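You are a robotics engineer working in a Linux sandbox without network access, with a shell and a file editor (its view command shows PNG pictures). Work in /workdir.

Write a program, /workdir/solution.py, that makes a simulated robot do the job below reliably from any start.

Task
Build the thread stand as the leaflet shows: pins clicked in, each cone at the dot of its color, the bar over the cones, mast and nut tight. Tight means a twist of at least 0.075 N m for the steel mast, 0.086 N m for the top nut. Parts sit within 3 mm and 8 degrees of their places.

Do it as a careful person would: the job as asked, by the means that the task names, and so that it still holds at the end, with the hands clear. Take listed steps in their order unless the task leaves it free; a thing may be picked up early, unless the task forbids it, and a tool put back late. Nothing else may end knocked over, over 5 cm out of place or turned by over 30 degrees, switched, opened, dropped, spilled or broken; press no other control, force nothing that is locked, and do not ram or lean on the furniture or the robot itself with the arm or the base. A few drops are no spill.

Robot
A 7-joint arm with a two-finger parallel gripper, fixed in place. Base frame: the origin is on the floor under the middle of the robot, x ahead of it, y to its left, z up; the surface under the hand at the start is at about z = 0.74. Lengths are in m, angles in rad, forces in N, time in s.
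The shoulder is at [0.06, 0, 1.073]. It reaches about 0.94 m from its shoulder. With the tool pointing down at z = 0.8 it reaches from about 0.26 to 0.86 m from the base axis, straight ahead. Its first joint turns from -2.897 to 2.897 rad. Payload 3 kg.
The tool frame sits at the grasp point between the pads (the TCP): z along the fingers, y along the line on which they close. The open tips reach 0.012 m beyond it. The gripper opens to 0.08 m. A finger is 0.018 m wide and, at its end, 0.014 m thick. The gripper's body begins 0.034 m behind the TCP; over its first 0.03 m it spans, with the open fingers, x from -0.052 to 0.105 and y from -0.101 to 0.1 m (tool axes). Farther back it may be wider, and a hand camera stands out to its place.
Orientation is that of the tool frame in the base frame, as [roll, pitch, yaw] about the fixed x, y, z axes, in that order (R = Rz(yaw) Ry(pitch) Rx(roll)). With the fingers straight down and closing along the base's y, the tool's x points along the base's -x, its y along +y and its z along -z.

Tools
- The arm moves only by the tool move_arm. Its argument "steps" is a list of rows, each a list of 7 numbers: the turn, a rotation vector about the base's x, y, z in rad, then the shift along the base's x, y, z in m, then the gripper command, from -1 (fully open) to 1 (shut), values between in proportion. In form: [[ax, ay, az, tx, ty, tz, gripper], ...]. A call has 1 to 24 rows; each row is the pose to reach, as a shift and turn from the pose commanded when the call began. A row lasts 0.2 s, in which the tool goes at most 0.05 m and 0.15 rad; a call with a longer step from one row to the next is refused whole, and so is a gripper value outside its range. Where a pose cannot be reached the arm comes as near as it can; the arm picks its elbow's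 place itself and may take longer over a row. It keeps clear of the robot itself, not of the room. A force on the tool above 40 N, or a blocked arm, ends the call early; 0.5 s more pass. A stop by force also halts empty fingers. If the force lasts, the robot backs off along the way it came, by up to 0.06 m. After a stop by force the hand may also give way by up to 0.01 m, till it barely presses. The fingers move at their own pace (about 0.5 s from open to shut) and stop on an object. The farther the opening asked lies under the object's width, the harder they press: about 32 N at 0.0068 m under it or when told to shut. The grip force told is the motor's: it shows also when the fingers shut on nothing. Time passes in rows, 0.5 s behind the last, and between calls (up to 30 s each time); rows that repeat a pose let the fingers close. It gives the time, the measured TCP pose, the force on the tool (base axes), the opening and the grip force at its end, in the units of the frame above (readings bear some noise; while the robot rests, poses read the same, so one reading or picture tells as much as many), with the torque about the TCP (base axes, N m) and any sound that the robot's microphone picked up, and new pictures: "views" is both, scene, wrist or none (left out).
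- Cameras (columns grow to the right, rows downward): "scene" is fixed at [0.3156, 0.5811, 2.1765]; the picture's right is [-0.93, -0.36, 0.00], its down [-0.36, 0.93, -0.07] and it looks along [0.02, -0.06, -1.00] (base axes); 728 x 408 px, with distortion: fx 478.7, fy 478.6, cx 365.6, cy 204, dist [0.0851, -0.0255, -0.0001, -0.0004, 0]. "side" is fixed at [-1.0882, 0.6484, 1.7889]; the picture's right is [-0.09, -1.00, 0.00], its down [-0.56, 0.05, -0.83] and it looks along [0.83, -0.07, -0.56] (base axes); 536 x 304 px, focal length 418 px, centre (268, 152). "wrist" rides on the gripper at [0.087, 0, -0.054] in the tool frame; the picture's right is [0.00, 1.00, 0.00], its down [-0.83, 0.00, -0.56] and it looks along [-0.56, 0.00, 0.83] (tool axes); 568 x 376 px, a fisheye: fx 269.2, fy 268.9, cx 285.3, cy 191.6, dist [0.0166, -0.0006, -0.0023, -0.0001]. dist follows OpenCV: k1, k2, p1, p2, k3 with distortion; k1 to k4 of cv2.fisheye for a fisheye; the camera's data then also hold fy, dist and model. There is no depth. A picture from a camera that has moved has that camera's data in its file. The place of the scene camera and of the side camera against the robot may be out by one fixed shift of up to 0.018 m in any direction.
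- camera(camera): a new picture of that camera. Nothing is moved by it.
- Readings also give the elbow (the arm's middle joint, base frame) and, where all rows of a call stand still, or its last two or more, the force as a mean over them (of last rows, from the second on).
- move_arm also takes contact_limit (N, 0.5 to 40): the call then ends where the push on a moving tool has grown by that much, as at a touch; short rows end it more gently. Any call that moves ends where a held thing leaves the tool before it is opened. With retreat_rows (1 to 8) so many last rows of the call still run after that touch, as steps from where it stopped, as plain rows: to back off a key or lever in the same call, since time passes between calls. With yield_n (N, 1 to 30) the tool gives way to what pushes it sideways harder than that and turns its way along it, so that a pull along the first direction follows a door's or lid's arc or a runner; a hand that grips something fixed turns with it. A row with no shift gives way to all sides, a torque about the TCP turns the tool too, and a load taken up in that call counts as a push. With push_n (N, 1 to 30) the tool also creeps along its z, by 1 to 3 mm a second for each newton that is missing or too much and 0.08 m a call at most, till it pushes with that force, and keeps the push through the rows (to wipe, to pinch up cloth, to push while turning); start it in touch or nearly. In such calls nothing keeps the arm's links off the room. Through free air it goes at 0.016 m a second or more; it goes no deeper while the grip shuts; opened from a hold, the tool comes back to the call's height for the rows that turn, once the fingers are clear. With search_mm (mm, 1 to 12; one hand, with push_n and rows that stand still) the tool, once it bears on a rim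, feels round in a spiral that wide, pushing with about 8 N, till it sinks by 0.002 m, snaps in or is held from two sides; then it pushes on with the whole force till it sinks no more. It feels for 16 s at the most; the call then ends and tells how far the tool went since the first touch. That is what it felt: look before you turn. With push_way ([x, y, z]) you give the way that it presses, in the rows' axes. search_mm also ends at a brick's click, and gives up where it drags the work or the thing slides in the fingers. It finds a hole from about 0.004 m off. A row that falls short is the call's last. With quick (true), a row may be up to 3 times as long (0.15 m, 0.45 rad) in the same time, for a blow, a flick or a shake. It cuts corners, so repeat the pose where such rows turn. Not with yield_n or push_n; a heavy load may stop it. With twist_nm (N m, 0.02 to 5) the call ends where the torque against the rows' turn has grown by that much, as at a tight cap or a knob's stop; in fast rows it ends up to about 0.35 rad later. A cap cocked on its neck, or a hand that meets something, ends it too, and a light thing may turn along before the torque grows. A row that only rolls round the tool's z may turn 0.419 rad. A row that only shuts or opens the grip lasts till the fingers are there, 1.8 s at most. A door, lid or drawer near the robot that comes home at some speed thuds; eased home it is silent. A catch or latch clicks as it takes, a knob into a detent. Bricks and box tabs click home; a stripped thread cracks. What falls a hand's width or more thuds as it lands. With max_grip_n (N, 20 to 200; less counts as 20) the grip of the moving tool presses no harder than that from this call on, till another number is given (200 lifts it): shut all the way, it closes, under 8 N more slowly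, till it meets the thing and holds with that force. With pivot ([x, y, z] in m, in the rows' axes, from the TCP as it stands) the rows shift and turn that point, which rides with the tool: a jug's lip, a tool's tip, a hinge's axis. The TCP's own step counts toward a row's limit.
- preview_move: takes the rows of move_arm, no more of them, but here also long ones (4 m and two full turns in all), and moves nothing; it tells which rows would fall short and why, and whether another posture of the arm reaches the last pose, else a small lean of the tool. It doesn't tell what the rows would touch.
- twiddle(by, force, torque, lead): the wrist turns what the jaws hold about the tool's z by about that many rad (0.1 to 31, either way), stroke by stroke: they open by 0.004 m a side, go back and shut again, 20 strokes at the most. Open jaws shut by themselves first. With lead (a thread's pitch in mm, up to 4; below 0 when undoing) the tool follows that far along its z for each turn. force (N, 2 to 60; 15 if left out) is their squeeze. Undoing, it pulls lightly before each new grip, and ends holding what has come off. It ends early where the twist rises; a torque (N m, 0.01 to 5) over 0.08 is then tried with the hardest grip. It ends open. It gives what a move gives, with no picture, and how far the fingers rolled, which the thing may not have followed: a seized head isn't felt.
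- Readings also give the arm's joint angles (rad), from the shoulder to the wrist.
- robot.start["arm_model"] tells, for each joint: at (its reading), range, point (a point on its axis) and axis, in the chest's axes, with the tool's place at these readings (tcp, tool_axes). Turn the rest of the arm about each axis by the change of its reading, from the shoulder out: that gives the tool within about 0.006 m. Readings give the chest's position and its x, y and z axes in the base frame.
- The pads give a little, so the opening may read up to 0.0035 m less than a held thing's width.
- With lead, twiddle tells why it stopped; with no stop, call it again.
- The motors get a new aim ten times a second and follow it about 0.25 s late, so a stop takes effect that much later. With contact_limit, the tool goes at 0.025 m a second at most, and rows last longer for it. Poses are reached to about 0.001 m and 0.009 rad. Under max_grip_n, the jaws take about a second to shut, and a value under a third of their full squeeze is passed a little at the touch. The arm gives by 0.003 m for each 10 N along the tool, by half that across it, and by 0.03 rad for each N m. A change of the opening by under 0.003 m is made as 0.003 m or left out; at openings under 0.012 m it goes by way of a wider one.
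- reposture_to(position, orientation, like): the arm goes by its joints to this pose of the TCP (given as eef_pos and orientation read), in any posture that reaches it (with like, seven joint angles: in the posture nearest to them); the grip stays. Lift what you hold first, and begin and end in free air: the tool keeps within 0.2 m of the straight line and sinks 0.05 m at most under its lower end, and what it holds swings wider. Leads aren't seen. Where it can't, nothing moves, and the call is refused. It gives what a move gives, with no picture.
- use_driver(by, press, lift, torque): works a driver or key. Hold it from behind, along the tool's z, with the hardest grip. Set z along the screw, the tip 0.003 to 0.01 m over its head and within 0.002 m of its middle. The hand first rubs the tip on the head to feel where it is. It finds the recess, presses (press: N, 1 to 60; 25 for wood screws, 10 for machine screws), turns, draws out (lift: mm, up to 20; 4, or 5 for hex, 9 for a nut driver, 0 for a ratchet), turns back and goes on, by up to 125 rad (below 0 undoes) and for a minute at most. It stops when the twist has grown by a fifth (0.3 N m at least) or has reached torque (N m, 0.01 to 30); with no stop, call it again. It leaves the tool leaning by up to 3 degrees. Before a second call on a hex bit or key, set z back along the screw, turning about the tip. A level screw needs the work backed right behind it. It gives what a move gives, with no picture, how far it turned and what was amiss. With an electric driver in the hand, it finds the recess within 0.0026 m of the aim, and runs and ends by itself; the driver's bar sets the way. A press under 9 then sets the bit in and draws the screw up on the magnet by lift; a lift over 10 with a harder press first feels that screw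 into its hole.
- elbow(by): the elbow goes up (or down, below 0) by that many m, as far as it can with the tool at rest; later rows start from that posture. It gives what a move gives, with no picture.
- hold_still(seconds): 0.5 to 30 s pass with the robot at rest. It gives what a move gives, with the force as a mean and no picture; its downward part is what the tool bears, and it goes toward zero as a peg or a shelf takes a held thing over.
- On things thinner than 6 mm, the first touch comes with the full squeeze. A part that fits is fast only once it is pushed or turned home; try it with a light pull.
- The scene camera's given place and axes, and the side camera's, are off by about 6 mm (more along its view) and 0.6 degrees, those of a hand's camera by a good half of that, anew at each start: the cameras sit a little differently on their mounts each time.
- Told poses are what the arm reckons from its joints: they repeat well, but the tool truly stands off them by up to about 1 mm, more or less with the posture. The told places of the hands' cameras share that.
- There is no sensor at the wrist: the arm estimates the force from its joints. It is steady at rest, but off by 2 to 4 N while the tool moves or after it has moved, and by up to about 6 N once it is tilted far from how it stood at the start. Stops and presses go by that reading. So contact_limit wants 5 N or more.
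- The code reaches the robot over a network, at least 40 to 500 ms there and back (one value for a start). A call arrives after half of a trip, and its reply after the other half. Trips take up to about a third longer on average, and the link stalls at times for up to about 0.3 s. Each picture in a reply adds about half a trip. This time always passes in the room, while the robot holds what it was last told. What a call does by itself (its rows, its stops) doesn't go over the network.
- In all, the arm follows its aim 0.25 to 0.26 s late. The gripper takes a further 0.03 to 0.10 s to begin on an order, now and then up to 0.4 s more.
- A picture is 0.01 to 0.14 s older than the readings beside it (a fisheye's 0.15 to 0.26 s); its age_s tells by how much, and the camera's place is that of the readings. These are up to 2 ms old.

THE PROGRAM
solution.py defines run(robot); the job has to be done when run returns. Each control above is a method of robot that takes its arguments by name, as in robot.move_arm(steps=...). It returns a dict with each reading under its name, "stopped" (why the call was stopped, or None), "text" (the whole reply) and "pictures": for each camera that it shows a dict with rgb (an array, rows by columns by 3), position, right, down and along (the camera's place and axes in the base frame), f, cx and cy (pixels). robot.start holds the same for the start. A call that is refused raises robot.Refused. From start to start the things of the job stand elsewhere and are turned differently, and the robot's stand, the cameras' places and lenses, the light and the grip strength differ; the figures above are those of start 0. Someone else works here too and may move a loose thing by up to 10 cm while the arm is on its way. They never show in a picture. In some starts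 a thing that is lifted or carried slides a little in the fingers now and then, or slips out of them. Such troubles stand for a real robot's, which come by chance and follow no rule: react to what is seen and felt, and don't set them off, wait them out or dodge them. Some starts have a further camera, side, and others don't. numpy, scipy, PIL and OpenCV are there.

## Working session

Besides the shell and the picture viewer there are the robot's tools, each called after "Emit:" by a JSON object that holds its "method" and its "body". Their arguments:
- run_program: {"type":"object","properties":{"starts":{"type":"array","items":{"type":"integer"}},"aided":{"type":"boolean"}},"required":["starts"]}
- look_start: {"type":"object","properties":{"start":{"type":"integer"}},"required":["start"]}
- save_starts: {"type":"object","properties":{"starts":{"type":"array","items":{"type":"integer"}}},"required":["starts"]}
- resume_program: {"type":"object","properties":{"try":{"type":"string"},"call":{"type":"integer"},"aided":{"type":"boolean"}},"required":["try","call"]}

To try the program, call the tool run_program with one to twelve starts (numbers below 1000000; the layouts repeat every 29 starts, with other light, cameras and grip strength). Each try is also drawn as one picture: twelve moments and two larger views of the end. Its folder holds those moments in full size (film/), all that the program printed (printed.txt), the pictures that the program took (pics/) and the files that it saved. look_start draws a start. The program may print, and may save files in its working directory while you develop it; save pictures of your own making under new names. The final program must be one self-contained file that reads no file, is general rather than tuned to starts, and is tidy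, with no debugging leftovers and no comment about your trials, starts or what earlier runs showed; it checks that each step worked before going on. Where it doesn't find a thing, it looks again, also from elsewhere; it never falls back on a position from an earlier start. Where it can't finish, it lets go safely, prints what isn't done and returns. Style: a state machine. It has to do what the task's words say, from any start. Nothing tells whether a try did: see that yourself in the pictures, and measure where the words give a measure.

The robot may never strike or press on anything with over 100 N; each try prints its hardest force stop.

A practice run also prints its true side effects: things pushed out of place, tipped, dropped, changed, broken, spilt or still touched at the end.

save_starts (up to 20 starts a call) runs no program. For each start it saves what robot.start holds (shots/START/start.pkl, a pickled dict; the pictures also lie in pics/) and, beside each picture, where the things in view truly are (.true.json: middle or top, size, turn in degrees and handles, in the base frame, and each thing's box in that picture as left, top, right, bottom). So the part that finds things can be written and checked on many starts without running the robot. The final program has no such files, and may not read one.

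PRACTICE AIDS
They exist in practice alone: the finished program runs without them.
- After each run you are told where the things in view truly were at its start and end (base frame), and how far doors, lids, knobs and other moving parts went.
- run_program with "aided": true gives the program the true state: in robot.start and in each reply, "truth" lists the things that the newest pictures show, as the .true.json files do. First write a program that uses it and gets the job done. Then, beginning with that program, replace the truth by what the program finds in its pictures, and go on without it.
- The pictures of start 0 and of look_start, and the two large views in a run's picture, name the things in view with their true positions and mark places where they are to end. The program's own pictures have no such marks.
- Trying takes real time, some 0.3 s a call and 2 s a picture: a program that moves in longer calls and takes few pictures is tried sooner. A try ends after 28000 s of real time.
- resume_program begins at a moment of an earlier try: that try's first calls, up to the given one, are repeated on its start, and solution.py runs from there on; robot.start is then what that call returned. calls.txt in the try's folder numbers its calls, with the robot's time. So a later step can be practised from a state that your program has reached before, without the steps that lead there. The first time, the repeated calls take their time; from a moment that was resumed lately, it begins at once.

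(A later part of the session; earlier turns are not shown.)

```bash
cd /workdir && sed -n 430,840p src/h_build.py
```

```text
    def drags(thing):
        """Where the fingertips could press on the thing, and the ways they could then move it."""
        if thing.lean:
            if np.sin(thing.lean) < 0.7:
                return [([thing.middle + HEIGHT[thing.kind] / 2 * UP], circle(16))] * (thing.kind in DISCS)
            *centre, radius = balls(thing)[len(balls(thing)) // 2]
            crest = lift([centre[:2]], min(centre[2] + radius, thing.top))
            along, across = (heading(thing.yaw + turn + np.array([0.0, np.pi])) for turn in (0.0, np.pi / 2))
            rolls = [(crest - radius * lift(0.5 * way, 0.13), [way]) for way in across if thing.kind not in RODS]
            return [(crest, along)] + rolls
        if thing.kind == "pad":
            return [(lift(thing.xy + reach * circle(8), thing.top), circle(16)) for reach in (0.008, 0.016)]
        return [(lift([thing.xy], thing.top), circle(16))] if thing.kind in ("bar", "nut") else []

    def plan_drag(self, thing, ease):
        """Plans to slide or roll a part with the fingertips to where the hand has more room for it."""
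        def outcome(spot):
            return best_of(self.pick_grips(spot, others))[0]

        others, longest = self.scene.obstacles(but=thing), 0.24 if thing.lean else 0.12
        yaws = thing.yaw + (np.array([-np.pi, np.pi]) / 2 if thing.kind in RODS else Planner.YAWS)
        return any(self.plan_slide(thing, self.planner.touches(points, yaws, others), DRAG_OPENING, ways, longest,
                                   outcome, ease + 0.2) for points, ways in self.drags(thing))

    # ---- states: fetching a part

    def drag(self):
        """Puts the fingertips on a flat part and slides it along."""
        arm, thing, start, end = self.arm, self.job.thing, self.job.pick, self.job.place
        arm.opening = DRAG_OPENING
        view = self.look_from(self.viewpoint(thing.middle, start, self.LOOK_HEIGHT, 0.3))
        self.scene.check(view)
        arm.raise_elbow()
        self.scene.loose.remove(thing)
        view = self.look_from(self.planner.within_reach(start.at_height(start.position[2] + 0.028)))
        if not self.still_there(view, thing):
            raise Setback(f"the {thing.kind} is no longer where it was")
        arm.steer(np.zeros(3), start.position[:2], start.axes, start.position[2] + np.array([0.018, 0.01]), contact_limit=7)
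        for _ in range(3):
            arm.shift(start.position[2] - 0.012 - arm.position[2], step=0.002, contact_limit=5)
            DBG('  touch', (arm.position - start.position) * 1e3, arm.reply['ft_force'], arm.reply['stopped'])
            if arm.position[2] < start.position[2] + 0.003:
                break
        arm.shift(-0.002, rest=1)
        DBG('  press', (arm.position - start.position) * 1e3, arm.reply['ft_force'])
        arm.line(arm.aim + end.position - start.position, step=0.005, contact_limit=20, views="wrist")
        DBG('  dragged', (arm.position - end.position) * 1e3, arm.reply['stopped'], arm.reply['ft_force'], PIC())
        arm.shift(0.03, step=0.01)
        self.setbacks += 1
        return State.RECOVER

    def inspect(self):
        """Looks whether the part and what stands round it are still there, and measures its place."""
        thing, grip = self.job.thing, self.job.pick
        self.arm.opening = HANDLING[thing.kind].opening
        is_rod = thing.kind in RODS
        point = lift(thing.xy, thing.foot + np.mean(RODS[thing.kind]) if is_rod else thing.top)
        views = [self.look_from(self.viewpoint(point, grip, self.LOOK_HEIGHT, 0.35 if is_rod else 0.3, aside))
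                 for aside in ((0.09, -0.09) if is_rod else (0.0,))]
        self.scene.check(views[-1])
        self.arm.raise_elbow()
        if is_rod:
            xy, evidence = find_rod(views, thing)
            DBG('  rod', round(evidence, 2))
            xy = xy if evidence > 0.35 else None
        elif thing.kind == "bar":
            bar = fit_rigid(thing, bar_marks(views[0], thing, 0.008))
            xy = bar and bar.xy
            if bar:
                self.job.pick = replace(grip, yaw=grip.yaw + wrap(bar.yaw - thing.yaw))
                thing.yaw = bar.yaw
        else:
            slant = 0.55 - 0.12 * (self.setbacks % 3)
            xy = measure_round(self.look_from(self.viewpoint(point, grip, thing.top + 0.06, slant)), thing)
        if xy is None:
            raise Setback(f"the {thing.kind} is no longer where it was")
        DBG('  seen', (xy - thing.xy) * 1e3)
        self.job.pick = replace(self.job.pick, position=grip.position + lift(xy - thing.xy, 0.0))
        thing.xy = xy
        return State.PICK

    def still_there(self, view, thing):
        """A last glance from just above the part."""
        if thing.kind == "bar":
            return bool(bar_marks(view, thing, 0.003))
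        if thing.kind in RODS or thing.lean:
            return True
        if thing.kind in DISCS:
            redness = view.sample(lift(thing.xy + (RADIUS[thing.kind] - 0.006) * circle(12), thing.top))[:, 2]
            DBG('  redness', np.nanmin(redness), np.isfinite(redness).sum())
            return (redness < 0.3).sum() <= 1
        rim = lift(thing.xy + 0.014 * circle(8), thing.top)
        return not view.project(rim)[1].all() or measure_round(view, thing, 0.004) is not None

    def pick(self):
        """Comes down round the part, shuts the jaws on it and lifts it clear."""
        arm, thing, grip = self.arm, self.job.thing, self.job.pick
        handling, depth = HANDLING[thing.kind], grip.position[2]
        above = max(thing.top + 0.024, depth + 0.02)
        arm.opening = self.opening(thing, grip.yaw)
        there = self.still_there(self.look_from(self.planner.within_reach(grip.at_height(above))), thing)
        self.scene.loose.remove(thing)
        DBG('  there', there, PIC())
        if not there and self.setbacks < 2:
            raise Setback(f"the {thing.kind} is no longer where it was")
        heights = [above - 0.007, (above + depth) / 2 - 0.003, depth + 0.003, depth]
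        arm.steer(np.zeros(3), grip.position[:2], grip.axes, heights, contact_limit=7)
        DBG('  at', (arm.position - grip.position) * 1e3, SWIVEL(self))
        if np.linalg.norm(arm.position - grip.position) > 0.0025:
            raise Setback(f"the fingers did not get round the {thing.kind}")
        arm.set_jaws(handling.squeeze)
        arm.set_jaws(handling.squeeze, rest=14 if thing.kind == "pad" else 0, views="wrist")
        DBG('  grip', arm.width, arm.reply['grasp_force'], PIC())
        if abs(arm.width - handling.width) > 0.004 or not arm.feels_grip():
            raise Setback(f"the jaws did not get hold of the {thing.kind}")
        self.load = Load.of(thing, arm.position, arm.axes)
        self.felt = felt_pixels(self.view(), thing) if thing.kind == "pad" and not thing.lean else None
        for _ in range(2):
            stopped = arm.shift(depth + 0.036 - arm.position[2], step=0.006, contact_limit=20)
            self.check_hold()
            if not stopped:
                return State.SET_DOWN if self.job.station is None else State.CARRY
        self.let_go()
        raise Setback(f"the {thing.kind} did not come up")

    def upright(self, xy, z, yaw):
        """The pose at which the load hangs upright, with its underside over xy at the height z."""
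        return self.load.pose(Thing(self.load.kind, xy, yaw, z))

    def hover(self, xy, z, yaw):
        return self.look_from(self.planner.within_reach(self.upright(xy, z, yaw)))

    def carry(self):
        """Takes the part over its place, looks where the base is now and how the part sits in the hand."""
        scene, job = self.scene, self.job
        low = HANDLING[self.load.kind].entry + 0.03
        view = self.hover(scene.base.at(job.station), low, job.place.yaw)
        if not job.thing.lean and not scene.track_base(view):
            grip = Pose(self.arm.position, job.place.yaw, self.arm.pose.tilt)
            poses = self.viewpoints(lift(scene.base.at(job.station), PLATE), scene.landmarks(), grip,
                                    max(grip.position[2], 1.02), scene.obstacles())
            if not any(scene.track_base(self.look_from(pose)) for pose in poses[:7:3]):
                raise Setback("the base is no longer where it was")
            view = self.hover(scene.base.at(job.station), low, job.place.yaw)
        DBG('  arrive', PIC(), self.arm.width)
        self.arm.raise_elbow()
        if self.load.kind == "pad": DBG('  felt', self.felt.sum(), (view.redness()[self.felt] < 0.25).sum())
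        if self.load.kind == "pad" and (view.redness()[self.felt] < 0.25).sum() > 50 and self.setbacks < 3:
            raise Setback("the pad has slid in the fingers")
        return State.FIT

    # ---- states: fitting it

    @property
    def foot(self):
        """Where the underside of the load is."""
        return self.arm.position + self.arm.axes @ self.load.foot

    def lower(self, z):
        """Lowers the load's underside to z, or till it bears on something; mere rubbing does not stop it."""
        for _ in range(5):
            before = self.foot[2]
            stopped = self.arm.shift(z - before, step=0.003, rest=1, contact_limit=6)
            self.check_hold()
            if not stopped or before - self.foot[2] < 0.0015 or self.foot[2] < z + 0.002:
                break

    def press(self, force, rows, **options):
        self.arm.line(rest=rows, push_n=force, push_way=[0, 0, -1], **options)
        self.check_hold()

    def approach(self, xy, axes, entry, goal):
        """Lowers the load at xy, well aimed by the time it gets to the entry, on to the goal or till it bears."""
        heights = entry + np.array([0.020, 0.013, 0.008, 0.005, 0.0025])
        self.arm.sounds = ""
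        self.arm.steer(self.load.foot, xy, axes, heights, contact_limit=7)
        self.check_hold()
        DBG('  over', (self.foot - lift(xy, entry)) * 1e3, SWIVEL(self))
        self.lower(goal)
        DBG('  lowered', (self.foot - lift(xy, entry)) * 1e3, self.arm.sounds)

    def tap_round(self, xy):
        """Taps the load down at places round xy till it sinks. A pin with play would follow a rubbing search."""
        landed = self.foot[2]
        for offset in np.r_[0.002 * circle(6), 0.004 * circle(12)]:
            self.arm.shift(landed + 0.006 - self.foot[2], step=0.005)
            self.arm.steer(self.load.foot, xy + offset, self.arm.axes, [landed + 0.003], contact_limit=7)
            self.lower(landed - 0.007)
            DBG('  search tap', offset * 1e3, (self.foot - lift(xy, landed)) * 1e3)
            if self.foot[2] < landed - 0.004:
                return True
        return False

    def put_on(self, xy, axes, entry, goal):
        """Lowers the load onto the pin or into the hole at xy, and feels for it if need be. Did it go in?

        A part that has slid down in the fingers bears too early, so the height alone doesn't tell.
        """
        self.approach(xy, axes, entry, goal)
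        found = self.foot[2] < entry - 0.0025 or self.arm.clicked()
        if not found and self.load.kind != "pad":
            if self.load.kind in ("holder", "cone"):
                found = self.tap_round(xy)
            else:
                self.press(8, 3, search_mm=6 if self.load.retries else 4)
                found = "sank" in (self.arm.reply["stopped"] or "") or self.arm.clicked()
                DBG('  search', (self.foot - lift(xy, entry)) * 1e3, self.arm.sounds, (self.arm.reply['stopped'] or '')[17:50])
            self.lower(goal)
        return found or self.foot[2] < entry - 0.0025

    def let_go(self):
        opening, self.load = HANDLING[self.load.kind].opening, None
        self.arm.set_jaws(opening)
        self.arm.aim_at_reading()

    def fit(self):
        """Brings the part down to its seat or onto its thread."""
        kind, place = self.load.kind, self.job.place
        handling = HANDLING[kind]
        yaw = place.yaw
        if kind == "bar":
            yaw += wrap(2 * (self.scene.base.yaw - yaw)) / 2
        goal = handling.release - (0.003 if handling.release == handling.seat else 0.0)
        xy = self.scene.base.at(self.job.station)
        if not self.put_on(xy, self.upright(xy, goal, yaw).axes, handling.entry, goal):
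            raise Setback(f"the {kind} did not find its place")
        if kind == "mast" and self.job.thing.lean:
            # Held by its middle it can't be screwed: it is left on its stud and taken anew.
            self.let_go()
            self.arm.withdraw()
            self.scene.loose.append(Thing(kind, xy, foot=PLATE + THREAD_LENGTH))
            return State.CHOOSE
        if kind in THREAD_PITCH:
            return State.TIGHTEN
        if kind == "pin":
            self.click_in()
        elif kind != "pad" and self.foot[2] > (handling.entry + handling.release) / 2:
            raise Setback(f"the {kind} got stuck on its way down")
        self.let_go()
        self.arm.withdraw()
        return State.VERIFY

    def click_in(self):
        for force in (25, 30, 30):
            self.press(force, 7)
            DBG('  press', force, self.arm.sounds, (self.foot[2] - HANDLING['pin'].seat) * 1e3)
            if self.arm.clicked():
                return
        raise Setback("the pin did not click in")

    def screw_down(self, kind):
        """Turns the part in the jaws until it is tight. Returns how far its thread went in."""
        turned = 0.0
        for _ in range(5):
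            rolled, tight = self.arm.twiddle(20, THREAD_PITCH[kind])
            DBG('  twiddle', self.arm.position[2], rolled, self.arm.reply.get('heard'), self.arm.reply['stopped'])
            turned += rolled
            if tight:
                break
        self.draw_off(kind)
        if not tight:
            raise Setback(f"the {kind} did not come tight")
        return turned / (2 * np.pi) * THREAD_PITCH[kind] / 1000

    def draw_off(self, kind):
        """Takes the open hand up from a screwed part and turns the wrist back to the middle of its range."""
        self.arm.set_jaws(HANDLING[kind].opening)
        self.arm.line(self.planner.ceiling(self.arm.pose, self.scene.seated(kind, 0.0).top + 0.035).position, step=0.015)
        self.arm.turn_about(self.arm.aim[:2], self.arm.joints[6] + 0.4)

    def tighten(self):
        """Starts the thread with a quarter turn, then screws the part down until it is tight."""
        arm, kind = self.arm, self.load.kind
        arm.turn_about(self.foot[:2], -np.pi / 2, push_n=5, push_way=[0, 0, -1])
        self.check_hold()
        DBG('  quarter', (self.foot[2] - HANDLING[kind].seat) * 1e3, arm.reply['stopped'])
        self.let_go()
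        z = HANDLING[kind].seat + THREAD_LENGTH + HANDLING[kind].hold_at
        arm.steer(np.zeros(3), self.scene.base.xy, pointing(arm.pose.yaw), [z] * 3)
        self.scene.fitted.append((kind, 0.0))
        try:
            travel = self.screw_down(kind)
        finally:
            self.scene.fitted.pop()
        if travel < THREAD_LENGTH / 2:
            raise Setback(f"the {kind} jammed before it was down")
        return State.VERIFY

    def verify(self):
        """Looks whether the part sits where it should, if need be from several sides."""
        scene, kind, station = self.scene, self.job.thing.kind, self.job.station
        scene.fitted.append((kind, station))
        part, grip = scene.seated(kind, station), Pose(self.arm.position, self.arm.pose.yaw)
        if kind in ("bar", "nut"):
            centre, z = lift(part.xy, 0.90), 1.12
            points = [lift(part.at(x), part.top) for x in STATIONS]
        else:
            centre, z = lift(part.xy, PLATE), self.LOOK_HEIGHT
            points = list(lift(part.xy + 1.3 * RADIUS[kind] * circle(6), part.top if kind != "mast" else 0.85))
        poses = self.viewpoints(centre, 2 * points + scene.landmarks(), grip, z, scene.obstacles(but_station=station))
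        for pose in poses[:7:3]:
            view = self.look_from(pose)
            scene.track_base(view)
            skew = scene.bar_skew(view) if kind in ("bar", "nut") else 0.0
            if scene.sits(view, kind, station) and skew is not None:
                break
        else:
            scene.fitted.pop()
            raise Setback(f"the {kind} does not show in its place")
        DBG('  done', PIC(), self.arm.reply['time_s'], 'skew %.1f' % np.degrees(skew) if skew else '')
        self.bar_skew = skew
        if abs(skew) > np.radians(3 if kind == "bar" else 6):
            scene.fitted.pop()
            return State.ALIGN
        self.setbacks = 0
        scene.check(view)
        return State.CHOOSE

    def reach_round(self, thing, xy, yaw):
        """Brings the open hand down round a part that is on the mast."""
        handling = HANDLING[thing.kind]
        z = thing.foot + handling.hold_at
        self.arm.opening = handling.opening
        self.travel(Pose(lift(xy, z + 0.04), yaw))
        if self.arm.steer(np.zeros(3), xy, pointing(yaw), [z + 0.02, z + 0.008, z], contact_limit=7):
            raise Setback(f"the fingers did not get round the {thing.kind}")

    def align(self):
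        """Turns the bar over the cones. A nut that is on is eased for that, and tightened again."""
        arm, scene, kind = self.arm, self.scene, self.job.thing.kind
        self.setbacks += 1
        if self.setbacks > 3:
            print("The bar does not stay over the cones.")
            return State.FINISH
        nut, bar = scene.seated("nut", 0.0), scene.seated("bar", 0.0)
        azimuth = self.planner.polar(nut.xy)[1]
        if kind == "nut":
            self.bar_aim -= self.bar_skew / 2
            self.reach_round(nut, nut.xy, azimuth)
            arm.set_jaws(0.0)
            arm.turn_about(nut.xy, 1.5)
            self.draw_off("nut")
        bar.yaw += self.bar_skew
        yaw = azimuth + 1.0 + wrap(2 * (bar.yaw - azimuth - 1.0)) / 2
        self.reach_round(bar, bar.xy - 0.032 * heading(yaw), yaw)
        arm.set_jaws(0.0, max_grip_n=20)
        arm.turn_about(bar.xy, self.bar_aim - self.bar_skew)
        arm.line(rest=2)
        arm.set_jaws(HANDLING["bar"].opening, max_grip_n=200)
        if kind == "nut":
            self.reach_round(nut, nut.xy, azimuth)
            self.screw_down("nut")
        return State.VERIFY

    # ---- states: when something has gone wrong

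    def set_down(self):
        """Puts the load on its new spot, or back where it came from."""
        thing, rest = self.job.thing, self.job.place if self.job.station is None else self.job.pick
        foot = rest.position + rest.axes @ self.load.foot
        in_rack = thing.foot == IN_RACK
        entry = RACK if in_rack else foot[2]
        self.travel(self.planner.within_reach(rest.at_height(rest.position[2] + entry - foot[2] + 0.03)))
        if in_rack:
            rests = self.put_on(thing.xy, rest.axes, entry, IN_RACK - 0.0005) and self.foot[2] < entry - 0.005
        else:
            self.approach(foot[:2], rest.axes, entry, entry - 0.0005)
            rests = self.foot[2] < entry + 0.02
        if not rests:
            raise Setback(f"the {thing.kind} could not be set down")
        thing.xy, thing.foot = self.foot[:2], TABLE if self.job.station is None else thing.foot
        self.let_go()
        self.arm.withdraw()
        if thing.lean:
            self.setbacks += 1
        else:
            self.scene.loose.append(thing)
        return State.RECOVER if self.setbacks else State.CHOOSE

    def recover(self):
        """Frees the hand and goes back to looking."""
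        if self.load and not self.holding():
            self.load = None
        if self.setbacks > self.MOST_SETBACKS + bool(self.load):
            return State.FINISH
        if self.load:
            self.rise()
            self.load.retries += 1
            return State.CARRY if self.job.station is not None and self.load.retries % 2 else State.SET_DOWN
        if self.job and self.arm.opening < HANDLING[self.job.thing.kind].opening:
            self.arm.set_jaws(HANDLING[self.job.thing.kind].opening)
        self.unwind()
        return State.SURVEY if self.tour else State.EXPLORE

    def finish(self):
        """Lets go of whatever is still held, where it bears on something, and takes the hand clear."""
        if self.load:
            self.lower(TABLE)
            self.let_go()
        self.rise()
        self.arm.opening = 0.08
        self.travel(self.lookout(self.planner.polar(self.arm.position)[1]))
        return State.END


def run(robot):
    Builder(robot).run()
```

```bash
cd /workdir && cat src/a_head.py src/f_arm.py
```

```text
"""Builds the thread stand: mast, pins, felt pads, cone holders, cones, guide bar, top nut.

The hand camera maps the table and is calibrated on the holes and dots of the base plate. A state
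machine then takes the parts one by one: it looks again, plans a grip that is free of collisions,
carries the part over, fits it by feel, and checks the result before it goes on.
"""
import copy
import functools
import itertools
import re
from dataclasses import dataclass, replace
from enum import Enum, auto

import cv2
import numpy as np
from scipy.optimize import least_squares
from scipy.spatial import KDTree
from scipy.spatial.transform import Rotation

# ---------------------------------------------------------------- the kit (m)

TABLE = 0.740
PLATE = TABLE + 0.014                       # top of the base plate
RACK = TABLE + 0.034                        # top of the rack that holds the pins and the mast
IN_RACK = TABLE + 0.006                     # the floor of its holes
SIZE = {"base": (0.330, 0.104), "rack": (0.226, 0.056), "bar": (0.280, 0.018)}
STATIONS = (-0.125, -0.055, 0.055, 0.125)   # pin holes and bar eyelets, along the row
DOT_OFFSET = -0.040                         # the colour dots lie beside the holes
RACK_PINS = (-0.089, -0.047, -0.005, 0.037)
RACK_MAST = 0.089
LEAFLET_SIZE = (0.42, 0.30)
LEAFLET_LEAN = np.radians(30)

HEIGHT = {"pad": 0.008, "holder": 0.032, "cone": 0.113, "nut": 0.015, "bar": 0.010,
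          "pin": 0.085, "mast": 0.225, "base": 0.014, "rack": 0.034}
RADIUS = {"pad": 0.027, "holder": 0.016, "cone": 0.0255, "nut": 0.0135,
          "pin": 0.0045, "mast": 0.006}
PROFILE = {     # heights over the underside, and the radii there
    "pin": ((0.0, 0.0099, 0.0101, 0.085), (0.0035, 0.0035, 0.0045, 0.0045)),
    "mast": ((0.0, 0.0199, 0.0201, 0.2049, 0.2051, 0.225), (0.008, 0.008, 0.006, 0.006, 0.003, 0.003)),
    "cone": ((0.0, 0.1029, 0.1031, 0.113), (0.0255, 0.0185, 0.011, 0.011)),
    "holder": ((0.0, 0.032), (0.016, 0.011)),
    "pad": ((0.0, 0.008), (0.027, 0.027)),
    "nut": ((0.0, 0.015), (0.0135, 0.0135)),
}
LYING = {"pin": np.radians(90), "mast": np.radians(90.6), "cone": np.radians(94),   # the lean of a part on its side
         "holder": np.radians(99), "pad": np.radians(90), "nut": np.radians(90)}
RODS = {"pin": (0.036, 0.080), "mast": (0.103, 0.193)}      # the stretch of each that shows best
DISCS = ("pad", "nut")                                      # flat and red
GREYS = ("pin", "mast", "holder")


@dataclass(frozen=True)
class Handling:
    """How a kind of part is held and where it goes. Heights are those of its underside."""
    hold_at: float      # the grasp point, above the underside
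    opening: float      # of the jaws, to pass round it
    width: float        # between the jaws when it is held
    squeeze: float      # the opening asked for, to hold it
    entry: float        # where it first meets its pin, hole or thread
    release: float      # where it is let go
    seat: float         # where it ends


HANDLING = {
    "mast": Handling(0.1955, 0.036, 0.012, 0.0, PLATE + 0.014, PLATE, PLATE),
    "pin": Handling(0.0765, 0.026, 0.009, 0.0, PLATE, PLATE - 0.010, PLATE - 0.010),
    "pad": Handling(0.0135, 0.070, 0.048, 0.048, PLATE + 0.075, PLATE + 0.032, PLATE),
    "holder": Handling(0.024, 0.046, 0.027, 0.0, PLATE + 0.075, PLATE + 0.021, PLATE + 0.008),
    "cone": Handling(0.092, 0.056, 0.039, 0.0, PLATE + 0.075, PLATE + 0.008, PLATE + 0.008),
    "bar": Handling(0.0147, 0.036, 0.018, 0.0, PLATE + 0.225, PLATE + 0.205, PLATE + 0.205),
    "nut": Handling(0.017, 0.045, 0.027, 0.0, PLATE + 0.225, PLATE + 0.215, PLATE + 0.215),
}
ORDER = ("mast", "pin", "pad", "holder", "cone", "bar", "nut")      # the steps of the leaflet
PLACES = {kind: (0.0,) if kind in ("mast", "bar", "nut") else STATIONS for kind in ORDER}
LYING_HOLDS = {     # grasp points along a fallen part
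    "mast": (0.125, 0.100, 0.145, 0.075), "pin": (0.072, 0.060, 0.045, 0.020), "cone": (0.088, 0.075),
    "holder": (0.018,), "pad": (0.004,), "nut": (0.0075,),
}
THREAD_PITCH = {"mast": 1.25, "nut": 1.0}   # mm
THREAD_LENGTH = 0.005                       # from the first touch until it is tight
DRAG_OPENING = 0.012                        # of the jaws, when the fingertips slide a flat part along
TIGHT = 0.15                                # N m, well over what the task asks for

UP = np.array([0.0, 0.0, 1.0])
CAMERA_AT = np.array([0.087, 0.0, -0.054])  # the hand camera in the tool's frame, and its right, down, along
CAMERA_AXES = np.array([[0.0, 1.0, 0.0], [-0.83, 0.0, -0.56], [-0.56, 0.0, 0.83]])


class Setback(Exception):
    """A step did not go as planned."""


def best_of(options):
    """Of some pairs (merit, choice), the one with the highest merit; (0, None) if there are none."""
    return max(options, key=lambda option: option[0], default=(0.0, None))


def ranked(options):
    """Of some pairs (merit, choice), the choices that have any merit, the best first."""
    return [choice for merit, choice in sorted(options, key=lambda option: -option[0]) if merit > 0]


def unit(vector):
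    return vector / np.linalg.norm(vector, axis=-1, keepdims=True)


def heading(angle):
    return np.stack([np.cos(angle), np.sin(angle)], -1)


def turn2(angle):
    return np.array([[np.cos(angle), -np.sin(angle)], [np.sin(angle), np.cos(angle)]])


def wrap(angle):
    return (angle + np.pi) % (2 * np.pi) - np.pi


def lift(xy, z):
    """Points of the plane, raised to the height z."""
    xy = np.asarray(xy, float)
    return np.concatenate([xy, np.broadcast_to(z, xy.shape[:-1])[..., None]], -1)


def circle(count):
    angles = np.arange(count) * 2 * np.pi / count
    return np.stack([np.cos(angles), np.sin(angles)], -1)


def pointing(yaw, tilt=0.0):
    """Tool axes: fingers down, the camera looking along yaw, the fingers leant that way by tilt."""
    return Rotation.from_euler("ZY", [yaw, -tilt]).as_matrix() @ np.diag([-1.0, 1.0, -1.0])


# ---------------------------------------------------------------- moving the arm

class Arm:
    """Moves the tool to absolute poses, by keeping track of the pose last commanded."""

    FELL_SHORT = "the arm fell short"

    def __init__(self, robot):
        self.robot = robot
        self.opening = 0.08
        self.sounds = ""
        self.read(robot.start)
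        self.aim_at_reading()

    def read(self, reply):
        self.reply = reply
        self.position = np.array(reply["eef_pos"], float)
        self.axes = Rotation.from_euler("xyz", reply["orientation"]).as_matrix()
        self.width = reply["gripper_width"]
        self.joints = np.array(reply["joint angles"], float)
        self.sounds += str(reply.get("heard") or "")
        return reply

    def clicked(self):
        return "snap" in self.sounds or "click" in self.sounds

    def feels_grip(self):
        return self.reply["grasp_force"] > 0.8

    def aim_at_reading(self):
        self.aim, self.aim_axes = self.position, self.axes

    def astray(self):
        turn = Rotation.from_matrix(self.aim_axes @ self.axes.T).magnitude()
        return "out of reach" in self.reply["text"] or np.linalg.norm(self.aim - self.position) > 0.02 or turn > 0.08

    @property
    def pose(self):
        x, y, _ = self.axes.T
        yaw = np.arctan2(-y[0], y[1])
        return Pose(self.position, yaw, np.arctan2(-x[2], -x[:2] @ heading(yaw)))

    def spaced(self, frames, step):
        """The way from the present aim through the frames (position, axes), in rows of at most step."""
        path = [(self.aim, self.aim_axes)]
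        for position, axes in frames:
            start, start_axes = path[-1]
            turn = Rotation.from_matrix(axes @ start_axes.T).as_rotvec()
            count = max(1, int(np.ceil(max(np.linalg.norm(position - start) / step, np.linalg.norm(turn) / 0.14))))
            path += [(start + share * (position - start), Rotation.from_rotvec(share * turn).as_matrix() @ start_axes)
                     for share in np.arange(1, count + 1) / count]
        return path[1:]

    def run(self, frames, step=0.04, views="none", **options):
        """Goes through the frames. Returns why it stopped early, or None.

        The robot at times takes softly held felt for lost; the move goes on as long as the jaws still feel it.
        """
        path, stopped = self.spaced(frames, step), None
        for _ in range(60):
            part, path = path[:21], path[21:]
            rows = [[*Rotation.from_matrix(axes @ self.aim_axes.T).as_rotvec(), *(position - self.aim),
                     1 - self.opening / 0.04] for position, axes in part]
            reply = self.read(self.robot.move_arm(steps=np.array(rows).tolist(), views="none" if path else views, **options))
            self.aim, self.aim_axes = part[-1]
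            stopped = reply["stopped"] or ("push_n" not in options and self.astray() and self.FELL_SHORT) or None
            if stopped == self.FELL_SHORT: DBG('   ** short', PIC(), (self.aim - self.position) * 1e3, Rotation.from_matrix(self.aim_axes @ self.axes.T).as_rotvec(), len(rows), reply['text'][:150].replace('\n', ' '))
            if stopped or "push_n" in options:
                self.aim_at_reading()
            lost_in_row = re.search(r"row (\d+).*left the tool", stopped or "")
            if lost_in_row and self.opening > 0 and self.feels_grip():
                path = self.spaced(part[min(int(lost_in_row[1]), len(part)) - 1:] + path, step)
            elif stopped or not path:
                break
        return stopped

    def line(self, position=None, axes=None, rest=0, **options):
        """Goes straight to a position and turns to the axes, then rests for so many rows."""
        frame = (self.aim if position is None else position, self.aim_axes if axes is None else axes)
        return self.run([frame] * (1 + rest), **options)

    def shift(self, dz, **options):
        """Goes up or down by dz."""
        return self.line(self.aim + dz * UP, **options)

    def withdraw(self):
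        """Lifts the open hand a little, which also lets go of any push that the arm still kept up."""
        self.shift(0.018, step=0.01, rest=2)
        self.aim_at_reading()

    def follow(self, legs, **options):
        """Follows a route's legs, with a short halt at each corner."""
        frames = []
        for leg in legs:
            last = frames[-1] if frames else (self.aim, self.aim_axes)
            if len(leg) > 1 or np.linalg.norm(leg[0].position - last[0]) > 0.002:
                poses = [leg[0], *leg[1:-1:2], leg[-1], leg[-1]]
                frames += [(pose.position, pose.axes) for pose in poses]
        goal = legs[-1][-1]
        return self.run(frames + [(goal.position, goal.axes)] * 2, **options)

    def set_jaws(self, opening, rest=2, **options):
        """Felt gives way in jerks, each of which ends the call, so the order is repeated till it is carried out."""
        self.opening = opening
        for _ in range(4):
            if not self.line(rest=rest, **options):
                break

    def steer(self, point, target, axes, heights, **options):
        """Lowers a point of the tool (in its frame) over the target, through the heights.

        The joints stick a little, so each step takes up what the readings show is still amiss. The force
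        estimate jumps at times, so a stop counts only when it comes again at the same step.
        """
        for index, z in enumerate(heights):
            gain = 1.0 if index == 0 else 0.8
            for _ in range(2):
                turn = Rotation.from_matrix(axes @ self.axes.T).as_rotvec() * (gain if index < 2 else 0.0)
                turned = Rotation.from_rotvec(turn).as_matrix()
                error = lift(target, z) - (self.position + turned @ self.axes @ point)
                stopped = self.line(self.aim + error * [gain, gain, 1.0], turned @ self.aim_axes,
                                    step=0.015, rest=1, **options)
                if not stopped:
                    break
                DBG('   ** steer', index, PIC(), self.reply['ft_force'], stopped[:90])
            if stopped:
                return stopped
        return None

    def turn_about(self, xy, angle, **options):
        """Swings the tool round the upright line through xy."""
        centre = lift(xy, 0.0)
        turns = Rotation.from_rotvec(np.outer(np.linspace(0, angle, int(abs(angle) / 0.12) + 2)[1:], UP)).as_matrix()
        return self.run([(centre + turn @ (self.aim - centre), turn @ self.aim_axes) for turn in turns], **options)

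    def twiddle(self, by, pitch):
        """Screws what the jaws hold. Returns how far the fingers rolled, and whether it came tight."""
        reply = self.read(self.robot.twiddle(by=by, force=15, torque=TIGHT, lead=pitch * np.sign(by)))
        self.aim_at_reading()
        self.opening = self.width
        return abs(reply["fingers rolled"]), "torque asked for" in (reply["stopped"] or "")

    def ease_wrist(self, least, most):
        """Turns the last joint back from the end of its range, where it would hold up the whole arm."""
        if not least + 0.1 < self.joints[6] < most - 0.1:
            back = np.clip(self.joints[6], least + 0.5, most - 0.5) - self.joints[6]
            self.line(axes=self.axes @ Rotation.from_euler("z", back).as_matrix())

    def raise_elbow(self):
        self.read(self.robot.elbow(by=0.3))

    def twisted(self):
        """Whether the upper arm has wound itself far from its plain posture."""
        return abs(self.joints[2]) > 1.05

    def straighten(self, pose):
        """Goes by the joints to a pose that faces away from the robot, in the plain posture."""
        orientation = Rotation.from_matrix(pose.axes).as_euler("xyz")
        try:
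            self.read(self.robot.reposture_to(position=pose.position.tolist(), orientation=orientation.tolist(),
                                              like=[float(pose.yaw), 0.2, 0.0, 1.6, 0.0, 1.3, 0.0]))
        except self.robot.Refused:
            DBG('   ** refused')
            self.raise_elbow()
        self.aim_at_reading()
```

```bash
cd /workdir && cat src/g_scene.py
```

```text
# ---------------------------------------------------------------- what is where

class Scene:
    """The map of the table, and what the pictures say about it."""

    def __init__(self):
        self.mount = np.zeros(6)    # the camera's calibration
        self.table = self.white = self.dots = None      # colours
        self.base = self.rack = self.leaflet = None
        self.kit = []               # the loose things as they were first seen
        self.loose = []             # parts that are still to be taken, and the spare cones
        self.fitted = []            # (kind, station) of what is on the base
        self.missed = []            # things that a single view failed to show
        self.outline = None         # of the table top

    def open_places(self, kind):
        return sorted((x for x in PLACES[kind] if (kind, x) not in self.fitted), key=abs)

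    @property
    def step(self):
        """The kind of part that the leaflet asks for next."""
        return next((kind for kind in ORDER if self.open_places(kind)), None)

    def seated(self, kind, station):
        return Thing(kind, self.base.at(station), self.base.yaw, HANDLING[kind].seat)

    def things(self, but=None, but_station=None):
        standing = [thing for thing in (self.base, self.rack, self.leaflet, *self.loose) if thing and thing is not but]
        return standing + [self.seated(kind, x) for kind, x in self.fitted if x != but_station]

    def obstacles(self, but=None, but_station=None):
        return cloud(self.things(but, but_station))

    def candidates(self, kind, station):
        """The upright, loose parts that would do for the station."""
        things = [thing for thing in self.loose if thing.kind == kind and not thing.lean]
        if kind != "cone" or not things:
            return things
        gaps = [colour_gap(cone.colour - self.white, self.dots[station] - self.white) for cone in things]
        return [things[np.argmin(gaps)]] if min(gaps) < 0.3 else []

    def wanted(self, thing):
        """Whether the loose thing is one of the parts that go on the stand."""
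        return any(thing in self.candidates(thing.kind, x) for x in self.open_places(thing.kind))

    def ahead(self, kind):
        """The scene as it will be when the turn of this kind of part comes."""
        earlier, scene = ORDER[:ORDER.index(kind)], copy.copy(self)
        scene.fitted = self.fitted + [(step, x) for step in earlier for x in self.open_places(step)]
        scene.loose = [thing for thing in self.loose if thing.kind not in earlier or not self.wanted(thing)]
        return scene

    # ---- the base

    def landmarks(self):
        """The points by which the base can be told."""
        holes = [lift(self.base.at(x), PLATE) for x in self.open_places("pin")]
        return holes + [lift(self.base.at(x, DOT_OFFSET), PLATE) for x in STATIONS]

    def marks(self, view, base, reach):
        return base_marks(view, base, reach, self.open_places("pin"))

    def track_base(self, view):
        """Brings the base's place up to date from the marks in the view. False if they aren't there."""
        marks = self.marks(view, self.base, 0.006)
        fitted = fit_rigid(self.base, marks)
        shifts = np.array([xy - self.base.at(*own) for own, xy in marks]).reshape(-1, 2)
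        DBG('  base', len(marks), np.r_[(fitted.xy - self.base.xy) * 1e3, np.degrees(wrap(fitted.yaw - self.base.yaw))] if fitted else (shifts * 1e3).round(1).tolist())
        turn = wrap(fitted.yaw - self.base.yaw) if fitted else 0.0
        if abs(turn) > np.radians(1):
            self.base = fitted
        elif fitted or len(marks) >= 2 and np.ptp(shifts, axis=0).max() < 0.0015:
            self.base = replace(self.base, xy=self.base.xy + np.median(shifts, 0), yaw=self.base.yaw + 0.2 * turn)
        else:
            return len(marks) == 1 and np.linalg.norm(shifts) < 0.0015
        return True

    def measure_base(self, views, base):
        for reach in (0.012, 0.004):
            base = base and fit_rigid(base, [mark for view in views for mark in self.marks(view, base, reach)])
        return base

    def find_base(self, views):
        base = find_long(Plan(views, PLATE), "base", least=0.08)
        return base and orient_base(views, base)

    def calibrate(self, views, base):
        calibration = calibrate(views, base, self.mount)
        if not calibration:
            raise Setback("the camera could not be calibrated on the base")
        self.mount, self.base = calibration
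        self.white = plate_colour(views, self.base, 0.09, 0.03)
        self.dots = {x: plate_colour(views, self.base, x, DOT_OFFSET) for x in STATIONS}

    # ---- the other things

    def map(self, views):
        """Finds everything on the table anew."""
        base = self.measure_base(views, self.base) or self.measure_base(views, self.find_base(views))
        if not base:
            raise Setback("the base is not to be seen")
        self.base = base
        top = Plan(views, TABLE)
        self.outline = table_outline(top)
        self.leaflet = find_long(top, "leaflet", [base]) or self.leaflet
        rack = find_long(Plan(views, TABLE + HEIGHT["rack"] / 2), "rack")
        if rack and not (self.rack and np.abs(self.rack.own(rack.at(np.array([-0.1, 0.1])))[:, 1]).max() < 0.008
                         and np.linalg.norm(rack.xy - self.rack.xy) < 0.01):
            self.rack = rack
        bar = find_long(Plan(views, TABLE + HEIGHT["bar"]), "bar", [base]) if self.open_places("bar") else None
        self.loose = [bar] if bar else []
        if self.rack and self.open_places("pin"):
            self.rack, rods = find_rods(views, self.rack, bool(self.open_places("mast")))
            self.loose += rods
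        large = [thing for thing in (base, self.rack, self.leaflet, bar) if thing]
        for kind in ("cone", "pad", "holder", "nut"):
            margin = RADIUS[kind] + (0.002 if kind == "pad" else -0.006)
            for thing in find_round(views, kind):
                crowded = any(np.linalg.norm(thing.xy - other.xy) < RADIUS[other.kind] + 0.008
                              for other in self.loose if other.kind in SIGHT_HEIGHT)
                if not crowded and not any(other.covers(thing.xy, margin) for other in large):
                    self.loose.append(thing)
        for thing in self.loose:
            if thing.kind == "cone":
                thing.colour = yarn_colour(views, thing)
        kind = self.step
        for x in self.open_places(kind) if kind in ("pad", "holder", "cone") else ():
            # A part that fell may have slid down a pin.
            if any(part.kind == kind for part in self.missing()) and sum(self.sits(view, kind, x) for view in views) >= 2:
                self.fitted.append((kind, x))

    # ---- parts that have fallen

    def missing(self):
        """The parts of the kit that are neither on the map nor on the base."""
        def unlike(part, thing):
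            return np.linalg.norm((part.colour - thing.colour)[1:] if part.kind == "cone" else part.xy - thing.xy)

        left = [part for part in self.kit if part.kind in PROFILE]
        for thing in self.loose + [replace(self.seated(kind, x), colour=self.dots.get(x)) for kind, x in self.fitted]:
            twins = [part for part in left if part.kind == thing.kind]
            if twins:
                left.remove(min(twins, key=lambda part: unlike(part, thing)))
        return sorted(left, key=lambda part: ORDER.index(part.kind))

    def vacant(self, points):
        """For each point, whether no known thing is there."""
        free = points[:, 2] > self.floor(points[:, :2], 0.001)
        for thing in self.things():
            if thing.kind in PROFILE:
                ends = thing.on_axis([0.0, HEIGHT[thing.kind]])
                free &= cylinder_gap(points, *ends, RADIUS[thing.kind]) > 0.002
            elif thing.kind in ("leaflet", "bar"):
                height = 1.0 if thing.kind == "leaflet" else HEIGHT["bar"]
                free &= ~thing.covers(points[:, :2], 0.001) | (np.abs(points[:, 2] - thing.foot - height / 2) > height / 2 + 0.002)
        return free

    def discount(self, views, part):
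        """Has the views pass over the known things that could be taken for the part."""
        alike = [thing for thing in self.things() if thing.kind in PROFILE and (thing.kind in GREYS) == (part.kind in GREYS)]
        for view in views:
            view.discount(alike)

    def traces(self, views, part):
        """Places that have the part's colour now, and did not look so when the table was first seen."""
        low, high = self.outline.min((0, 1)), self.outline.max((0, 1))
        xy = np.dstack(np.meshgrid(*map(np.arange, low, high, [0.003] * 2))).reshape(-1, 2)
        xy = xy[[cv2.pointPolygonTest(self.outline, place, True) > 0.01 for place in xy.tolist()]]
        places = lift(xy, self.floor(xy))
        points = places + min(RADIUS[part.kind], 0.01) * UP
        colours = np.array([view.sample(points) for view in views if view.earlier])
        votes = (np.nan_to_num(tinted(part, colours)) * [view.is_new(points) for view in views if view.earlier]).sum(0)
        return places[(votes > np.maximum(1.5, 0.25 * np.isfinite(colours[..., 0]).sum(0))) & self.vacant(points)]

    def seek(self, views, part):
        """The poses in which a missing part seems to lie, the likeliest first."""
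        part, random = replace(part, origin=part), np.random.default_rng(len(views))
        self.discount(views, part)
        found = self.fit(views, part, self.traces(views, part), random.uniform(-np.pi, np.pi, 15000), random)
        DBG('  seek', part.kind, [(round(e, 2), t.middle.round(3).tolist()) for e, t in found[:3]])
        guesses = []
        for evidence, guess in found:
            apart = all(np.linalg.norm(guess.middle - other.middle) > 0.025 for other in guesses)
            if apart and evidence > max(0.15, 0.6 * found[0][0]):
                guesses.append(guess)
        return guesses[:3]

    def refit(self, views, guess):
        """The evidence and the pose of a fallen part, from close views of where it seemed to be."""
        steps, random = np.arange(-0.024, 0.025, 0.001), np.random.default_rng(len(views))
        xy = guess.middle[:2] + np.dstack(np.meshgrid(steps, steps)).reshape(-1, 2)
        turns = np.pi * random.integers(2, size=30000) + random.standard_cauchy(30000) * 0.006 / HEIGHT[guess.kind]
        places, yaws = lift(xy, self.floor(xy)), guess.yaw + turns
        self.discount(views, guess)
        evidence, part = best_of(found for softness in (1.0, 0.5)
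                                 for found in self.fit(views, guess, places, yaws, random, softness))
        if part and upside_down(views, part):
            part = part.posed(part.middle, part.yaw + np.pi, np.pi - part.lean)
        DBG('  refit', evidence, part and (part.middle.round(4).tolist(), np.degrees([part.yaw, part.lean])))
        return evidence, part and self.settle(part)

    def fit(self, views, part, places, yaws, random, softness=1.0):
        """Pairs (evidence, part) for the poses at these places that the views bear out, the likeliest first."""
        def allowed(centres, axes):
            belly = np.interp(HEIGHT[part.kind] / 2, *PROFILE[part.kind]) * np.linalg.norm(axes[:, :2], axis=1)
            lowest = [centres + share * HEIGHT[part.kind] * axes - np.outer(belly, UP) for share in (-0.3, 0.0, 0.3)]
            return (np.all([point[:, 2] > self.floor(point[:, :2], -0.004) - 0.003 for point in lowest], 0)
                    & (centres[:, 2] - underside(part.kind, axes[:, 2]) > TABLE - 0.002)
                    & (tree.query(centres[:, :2])[0] < 0.006) & self.vacant(centres))

        if not len(places):
            return []
        tree = KDTree(places[:, :2])
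        centres, axes = resting_poses(part.kind, places, yaws, random)
        if part.lean:
            centres[:500] = part.middle + random.normal(0, 0.002, (500, 3))
            axes[:500] = np.outer(random.choice([-1, 1], 500), part.axis)
        return fit_outline(views, part, centres, axes, allowed, random, softness)

    def settle(self, part):
        """The part standing or lying squarely on what is under it, if its pose is near to that."""
        floor, size = self.floor(part.middle[:2]), max(HEIGHT[part.kind], 2 * RADIUS[part.kind])
        on_stud = part.kind == "mast" and np.linalg.norm(part.middle[:2] - self.base.xy) < 0.006
        upright = part.rested(part.middle[:2], floor + THREAD_LENGTH * on_stud, 0.0, 0.0)
        if part.lean < 0.1 + 0.002 / size and (part.kind != "pad" or part.foot < floor + 0.004):
            return upright
        for lean in (LYING[part.kind], np.pi):
            rested = part.rested(part.middle[:2], floor, part.yaw, lean)
            if abs(part.lean - lean) < 0.005 / size and abs(part.middle[2] - rested.middle[2]) < 0.003:
                return rested
        return part

    def floor(self, xy, margin=0.0):
        """The height of what a part would stand on there."""
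        on_rack = self.rack.covers(xy, margin) if self.rack else False
        return np.where(on_rack, RACK, np.where(self.base.covers(xy, margin), PLATE, TABLE))

    # ---- what a single view tells

    def sits(self, view, kind, station):
        """Whether the view shows a part of this kind in its place on the base."""
        part = self.seated(kind, station)
        if kind in RODS:
            evidence = rod_evidence([view], part.xy[None], RADIUS[kind], PLATE + 0.015, part.top - 0.025)[0]
            DBG('  rod stands', evidence)
            return evidence > 0.15
        if kind == "bar":
            return self.bar_skew(view) is not None
        if kind == "pad":
            xy = find_spot(view, part.xy, part.foot + 0.004, RADIUS["pad"], 0.008, REDNESS)
        elif kind == "holder":
            toward = unit(view.position[:2] - part.xy)
            arc = np.array([turn2(angle) @ toward for angle in (-0.7, 0.0, 0.7)])
            felt, cover = view.sample(lift(part.xy + np.multiply.outer([0.023, 0.011], arc), part.foot))[..., 2]
            if np.isfinite(felt).all(): DBG('  holder', felt, cover)
            return bool(np.median(felt) > 0.35 and np.all(np.abs(cover) < 0.25))
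        else:
            xy = measure_round(view, part)
        if xy is not None: DBG('  sits', (xy - part.xy) * 1e3)
        return xy is not None and np.linalg.norm(xy - part.xy) < 0.003

    def bar_skew(self, view):
        """How far the bar on the mast is turned from the row of cones, or None if it doesn't show there."""
        for turn in (0.0, 0.1, -0.1, 0.2, -0.2, 0.3, -0.3):
            bar = Thing("bar", self.base.xy, self.base.yaw + turn, HANDLING["bar"].seat)
            bar = fit_rigid(bar, bar_marks(view, bar, 0.008))
            if bar and np.linalg.norm(bar.xy - self.base.xy) < 0.004:
                return wrap(bar.yaw - self.base.yaw)
        return None

    def shows(self, view, point, thing):
        return faces(view, point) and in_sight(view.position, point, self.obstacles(but=thing), 0.02)

    def gone(self, view, thing):
        """Whether the view shows that the thing is no longer where the map has it."""
        if thing.kind in SIGHT_HEIGHT:
            return (faces(view, lift(thing.xy + 0.03 * circle(8), thing.top))
                    and self.shows(view, lift(thing.xy, thing.top), thing)
                    and measure_round(view, thing) is None and not sightings(view, thing.kind, thing.xy, 0.008))
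        if thing.kind == "bar":
            places = thing.at(np.array([-0.135, -0.09, 0.09, 0.135]))
        elif thing.kind == "rack":
            places = thing.at(0.095 * np.array([1, 1, -1, -1]), 0.018 * np.array([1, -1, -1, 1]))
        else:
            return False
        shown = [point for point in lift(places, thing.top) if self.shows(view, point, thing)]
        return len(shown) >= 2 and (material(thing.kind, view.sample(np.array(shown))) < 0.1).sum() >= 2

    def check(self, view):
        """Raises a setback if something has been moved, unless a survey has already disproved that."""
        for thing in self.things():
            disproved = any(np.linalg.norm(thing.xy - other.xy) < 0.012 for other in self.missed)
            if thing.foot == TABLE and not disproved and self.gone(view, thing):
                self.missed.append(thing)
                raise Setback(f"a {thing.kind} is no longer where it was")

    # ---- room on the table

    def on_table(self, thing):
        corners = thing.at(np.array([-0.14, 0.14])) if thing.kind == "bar" else [thing.xy]
        return all(cv2.pointPolygonTest(self.outline, xy.tolist(), True) > 0.045 for xy in corners)

    def free_spots(self, thing):
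        """The round thing as it would stand at each place with room round it, those near its own first."""
        steps, others, home = np.arange(-0.51, 0.5, 0.03), self.obstacles(but=thing), thing.origin or thing
        shifts = sorted(np.dstack(np.meshgrid(steps, steps)).reshape(-1, 2), key=np.linalg.norm)
        moved = [replace(home, xy=home.xy + shift, foot=TABLE) for shift in shifts]
        return [spot for spot in moved if self.on_table(spot) and room(spot, others) > 0.022]

    def slides(self, thing, ways, longest):
        """The thing as it would rest after each straight slide that meets nothing, the shortest first."""
        others = self.obstacles(but=thing)
        walls = others[others[:, 2] > self.floor(thing.middle[:2])]
        rolls = thing.kind != "pad" and np.sin(thing.lean) > 0.5
        needed = min(0.003, room(thing, walls) - (0.004 if rolls else 0.0005))
        for length in np.arange(0.01, longest + 0.005, 0.01):
            ways = [way for way in ways if room(replace(thing, xy=thing.xy + length * way), walls) > needed]
            moved = [thing.rested(thing.middle[:2] + length * way, TABLE, thing.yaw, LYING[thing.kind] if rolls else 0.0)
                     for way in ways]
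            if round(100 * length) % 3 == 0:
                yield from (spot for spot in moved if self.on_table(spot) and room(spot, others) > needed)
```

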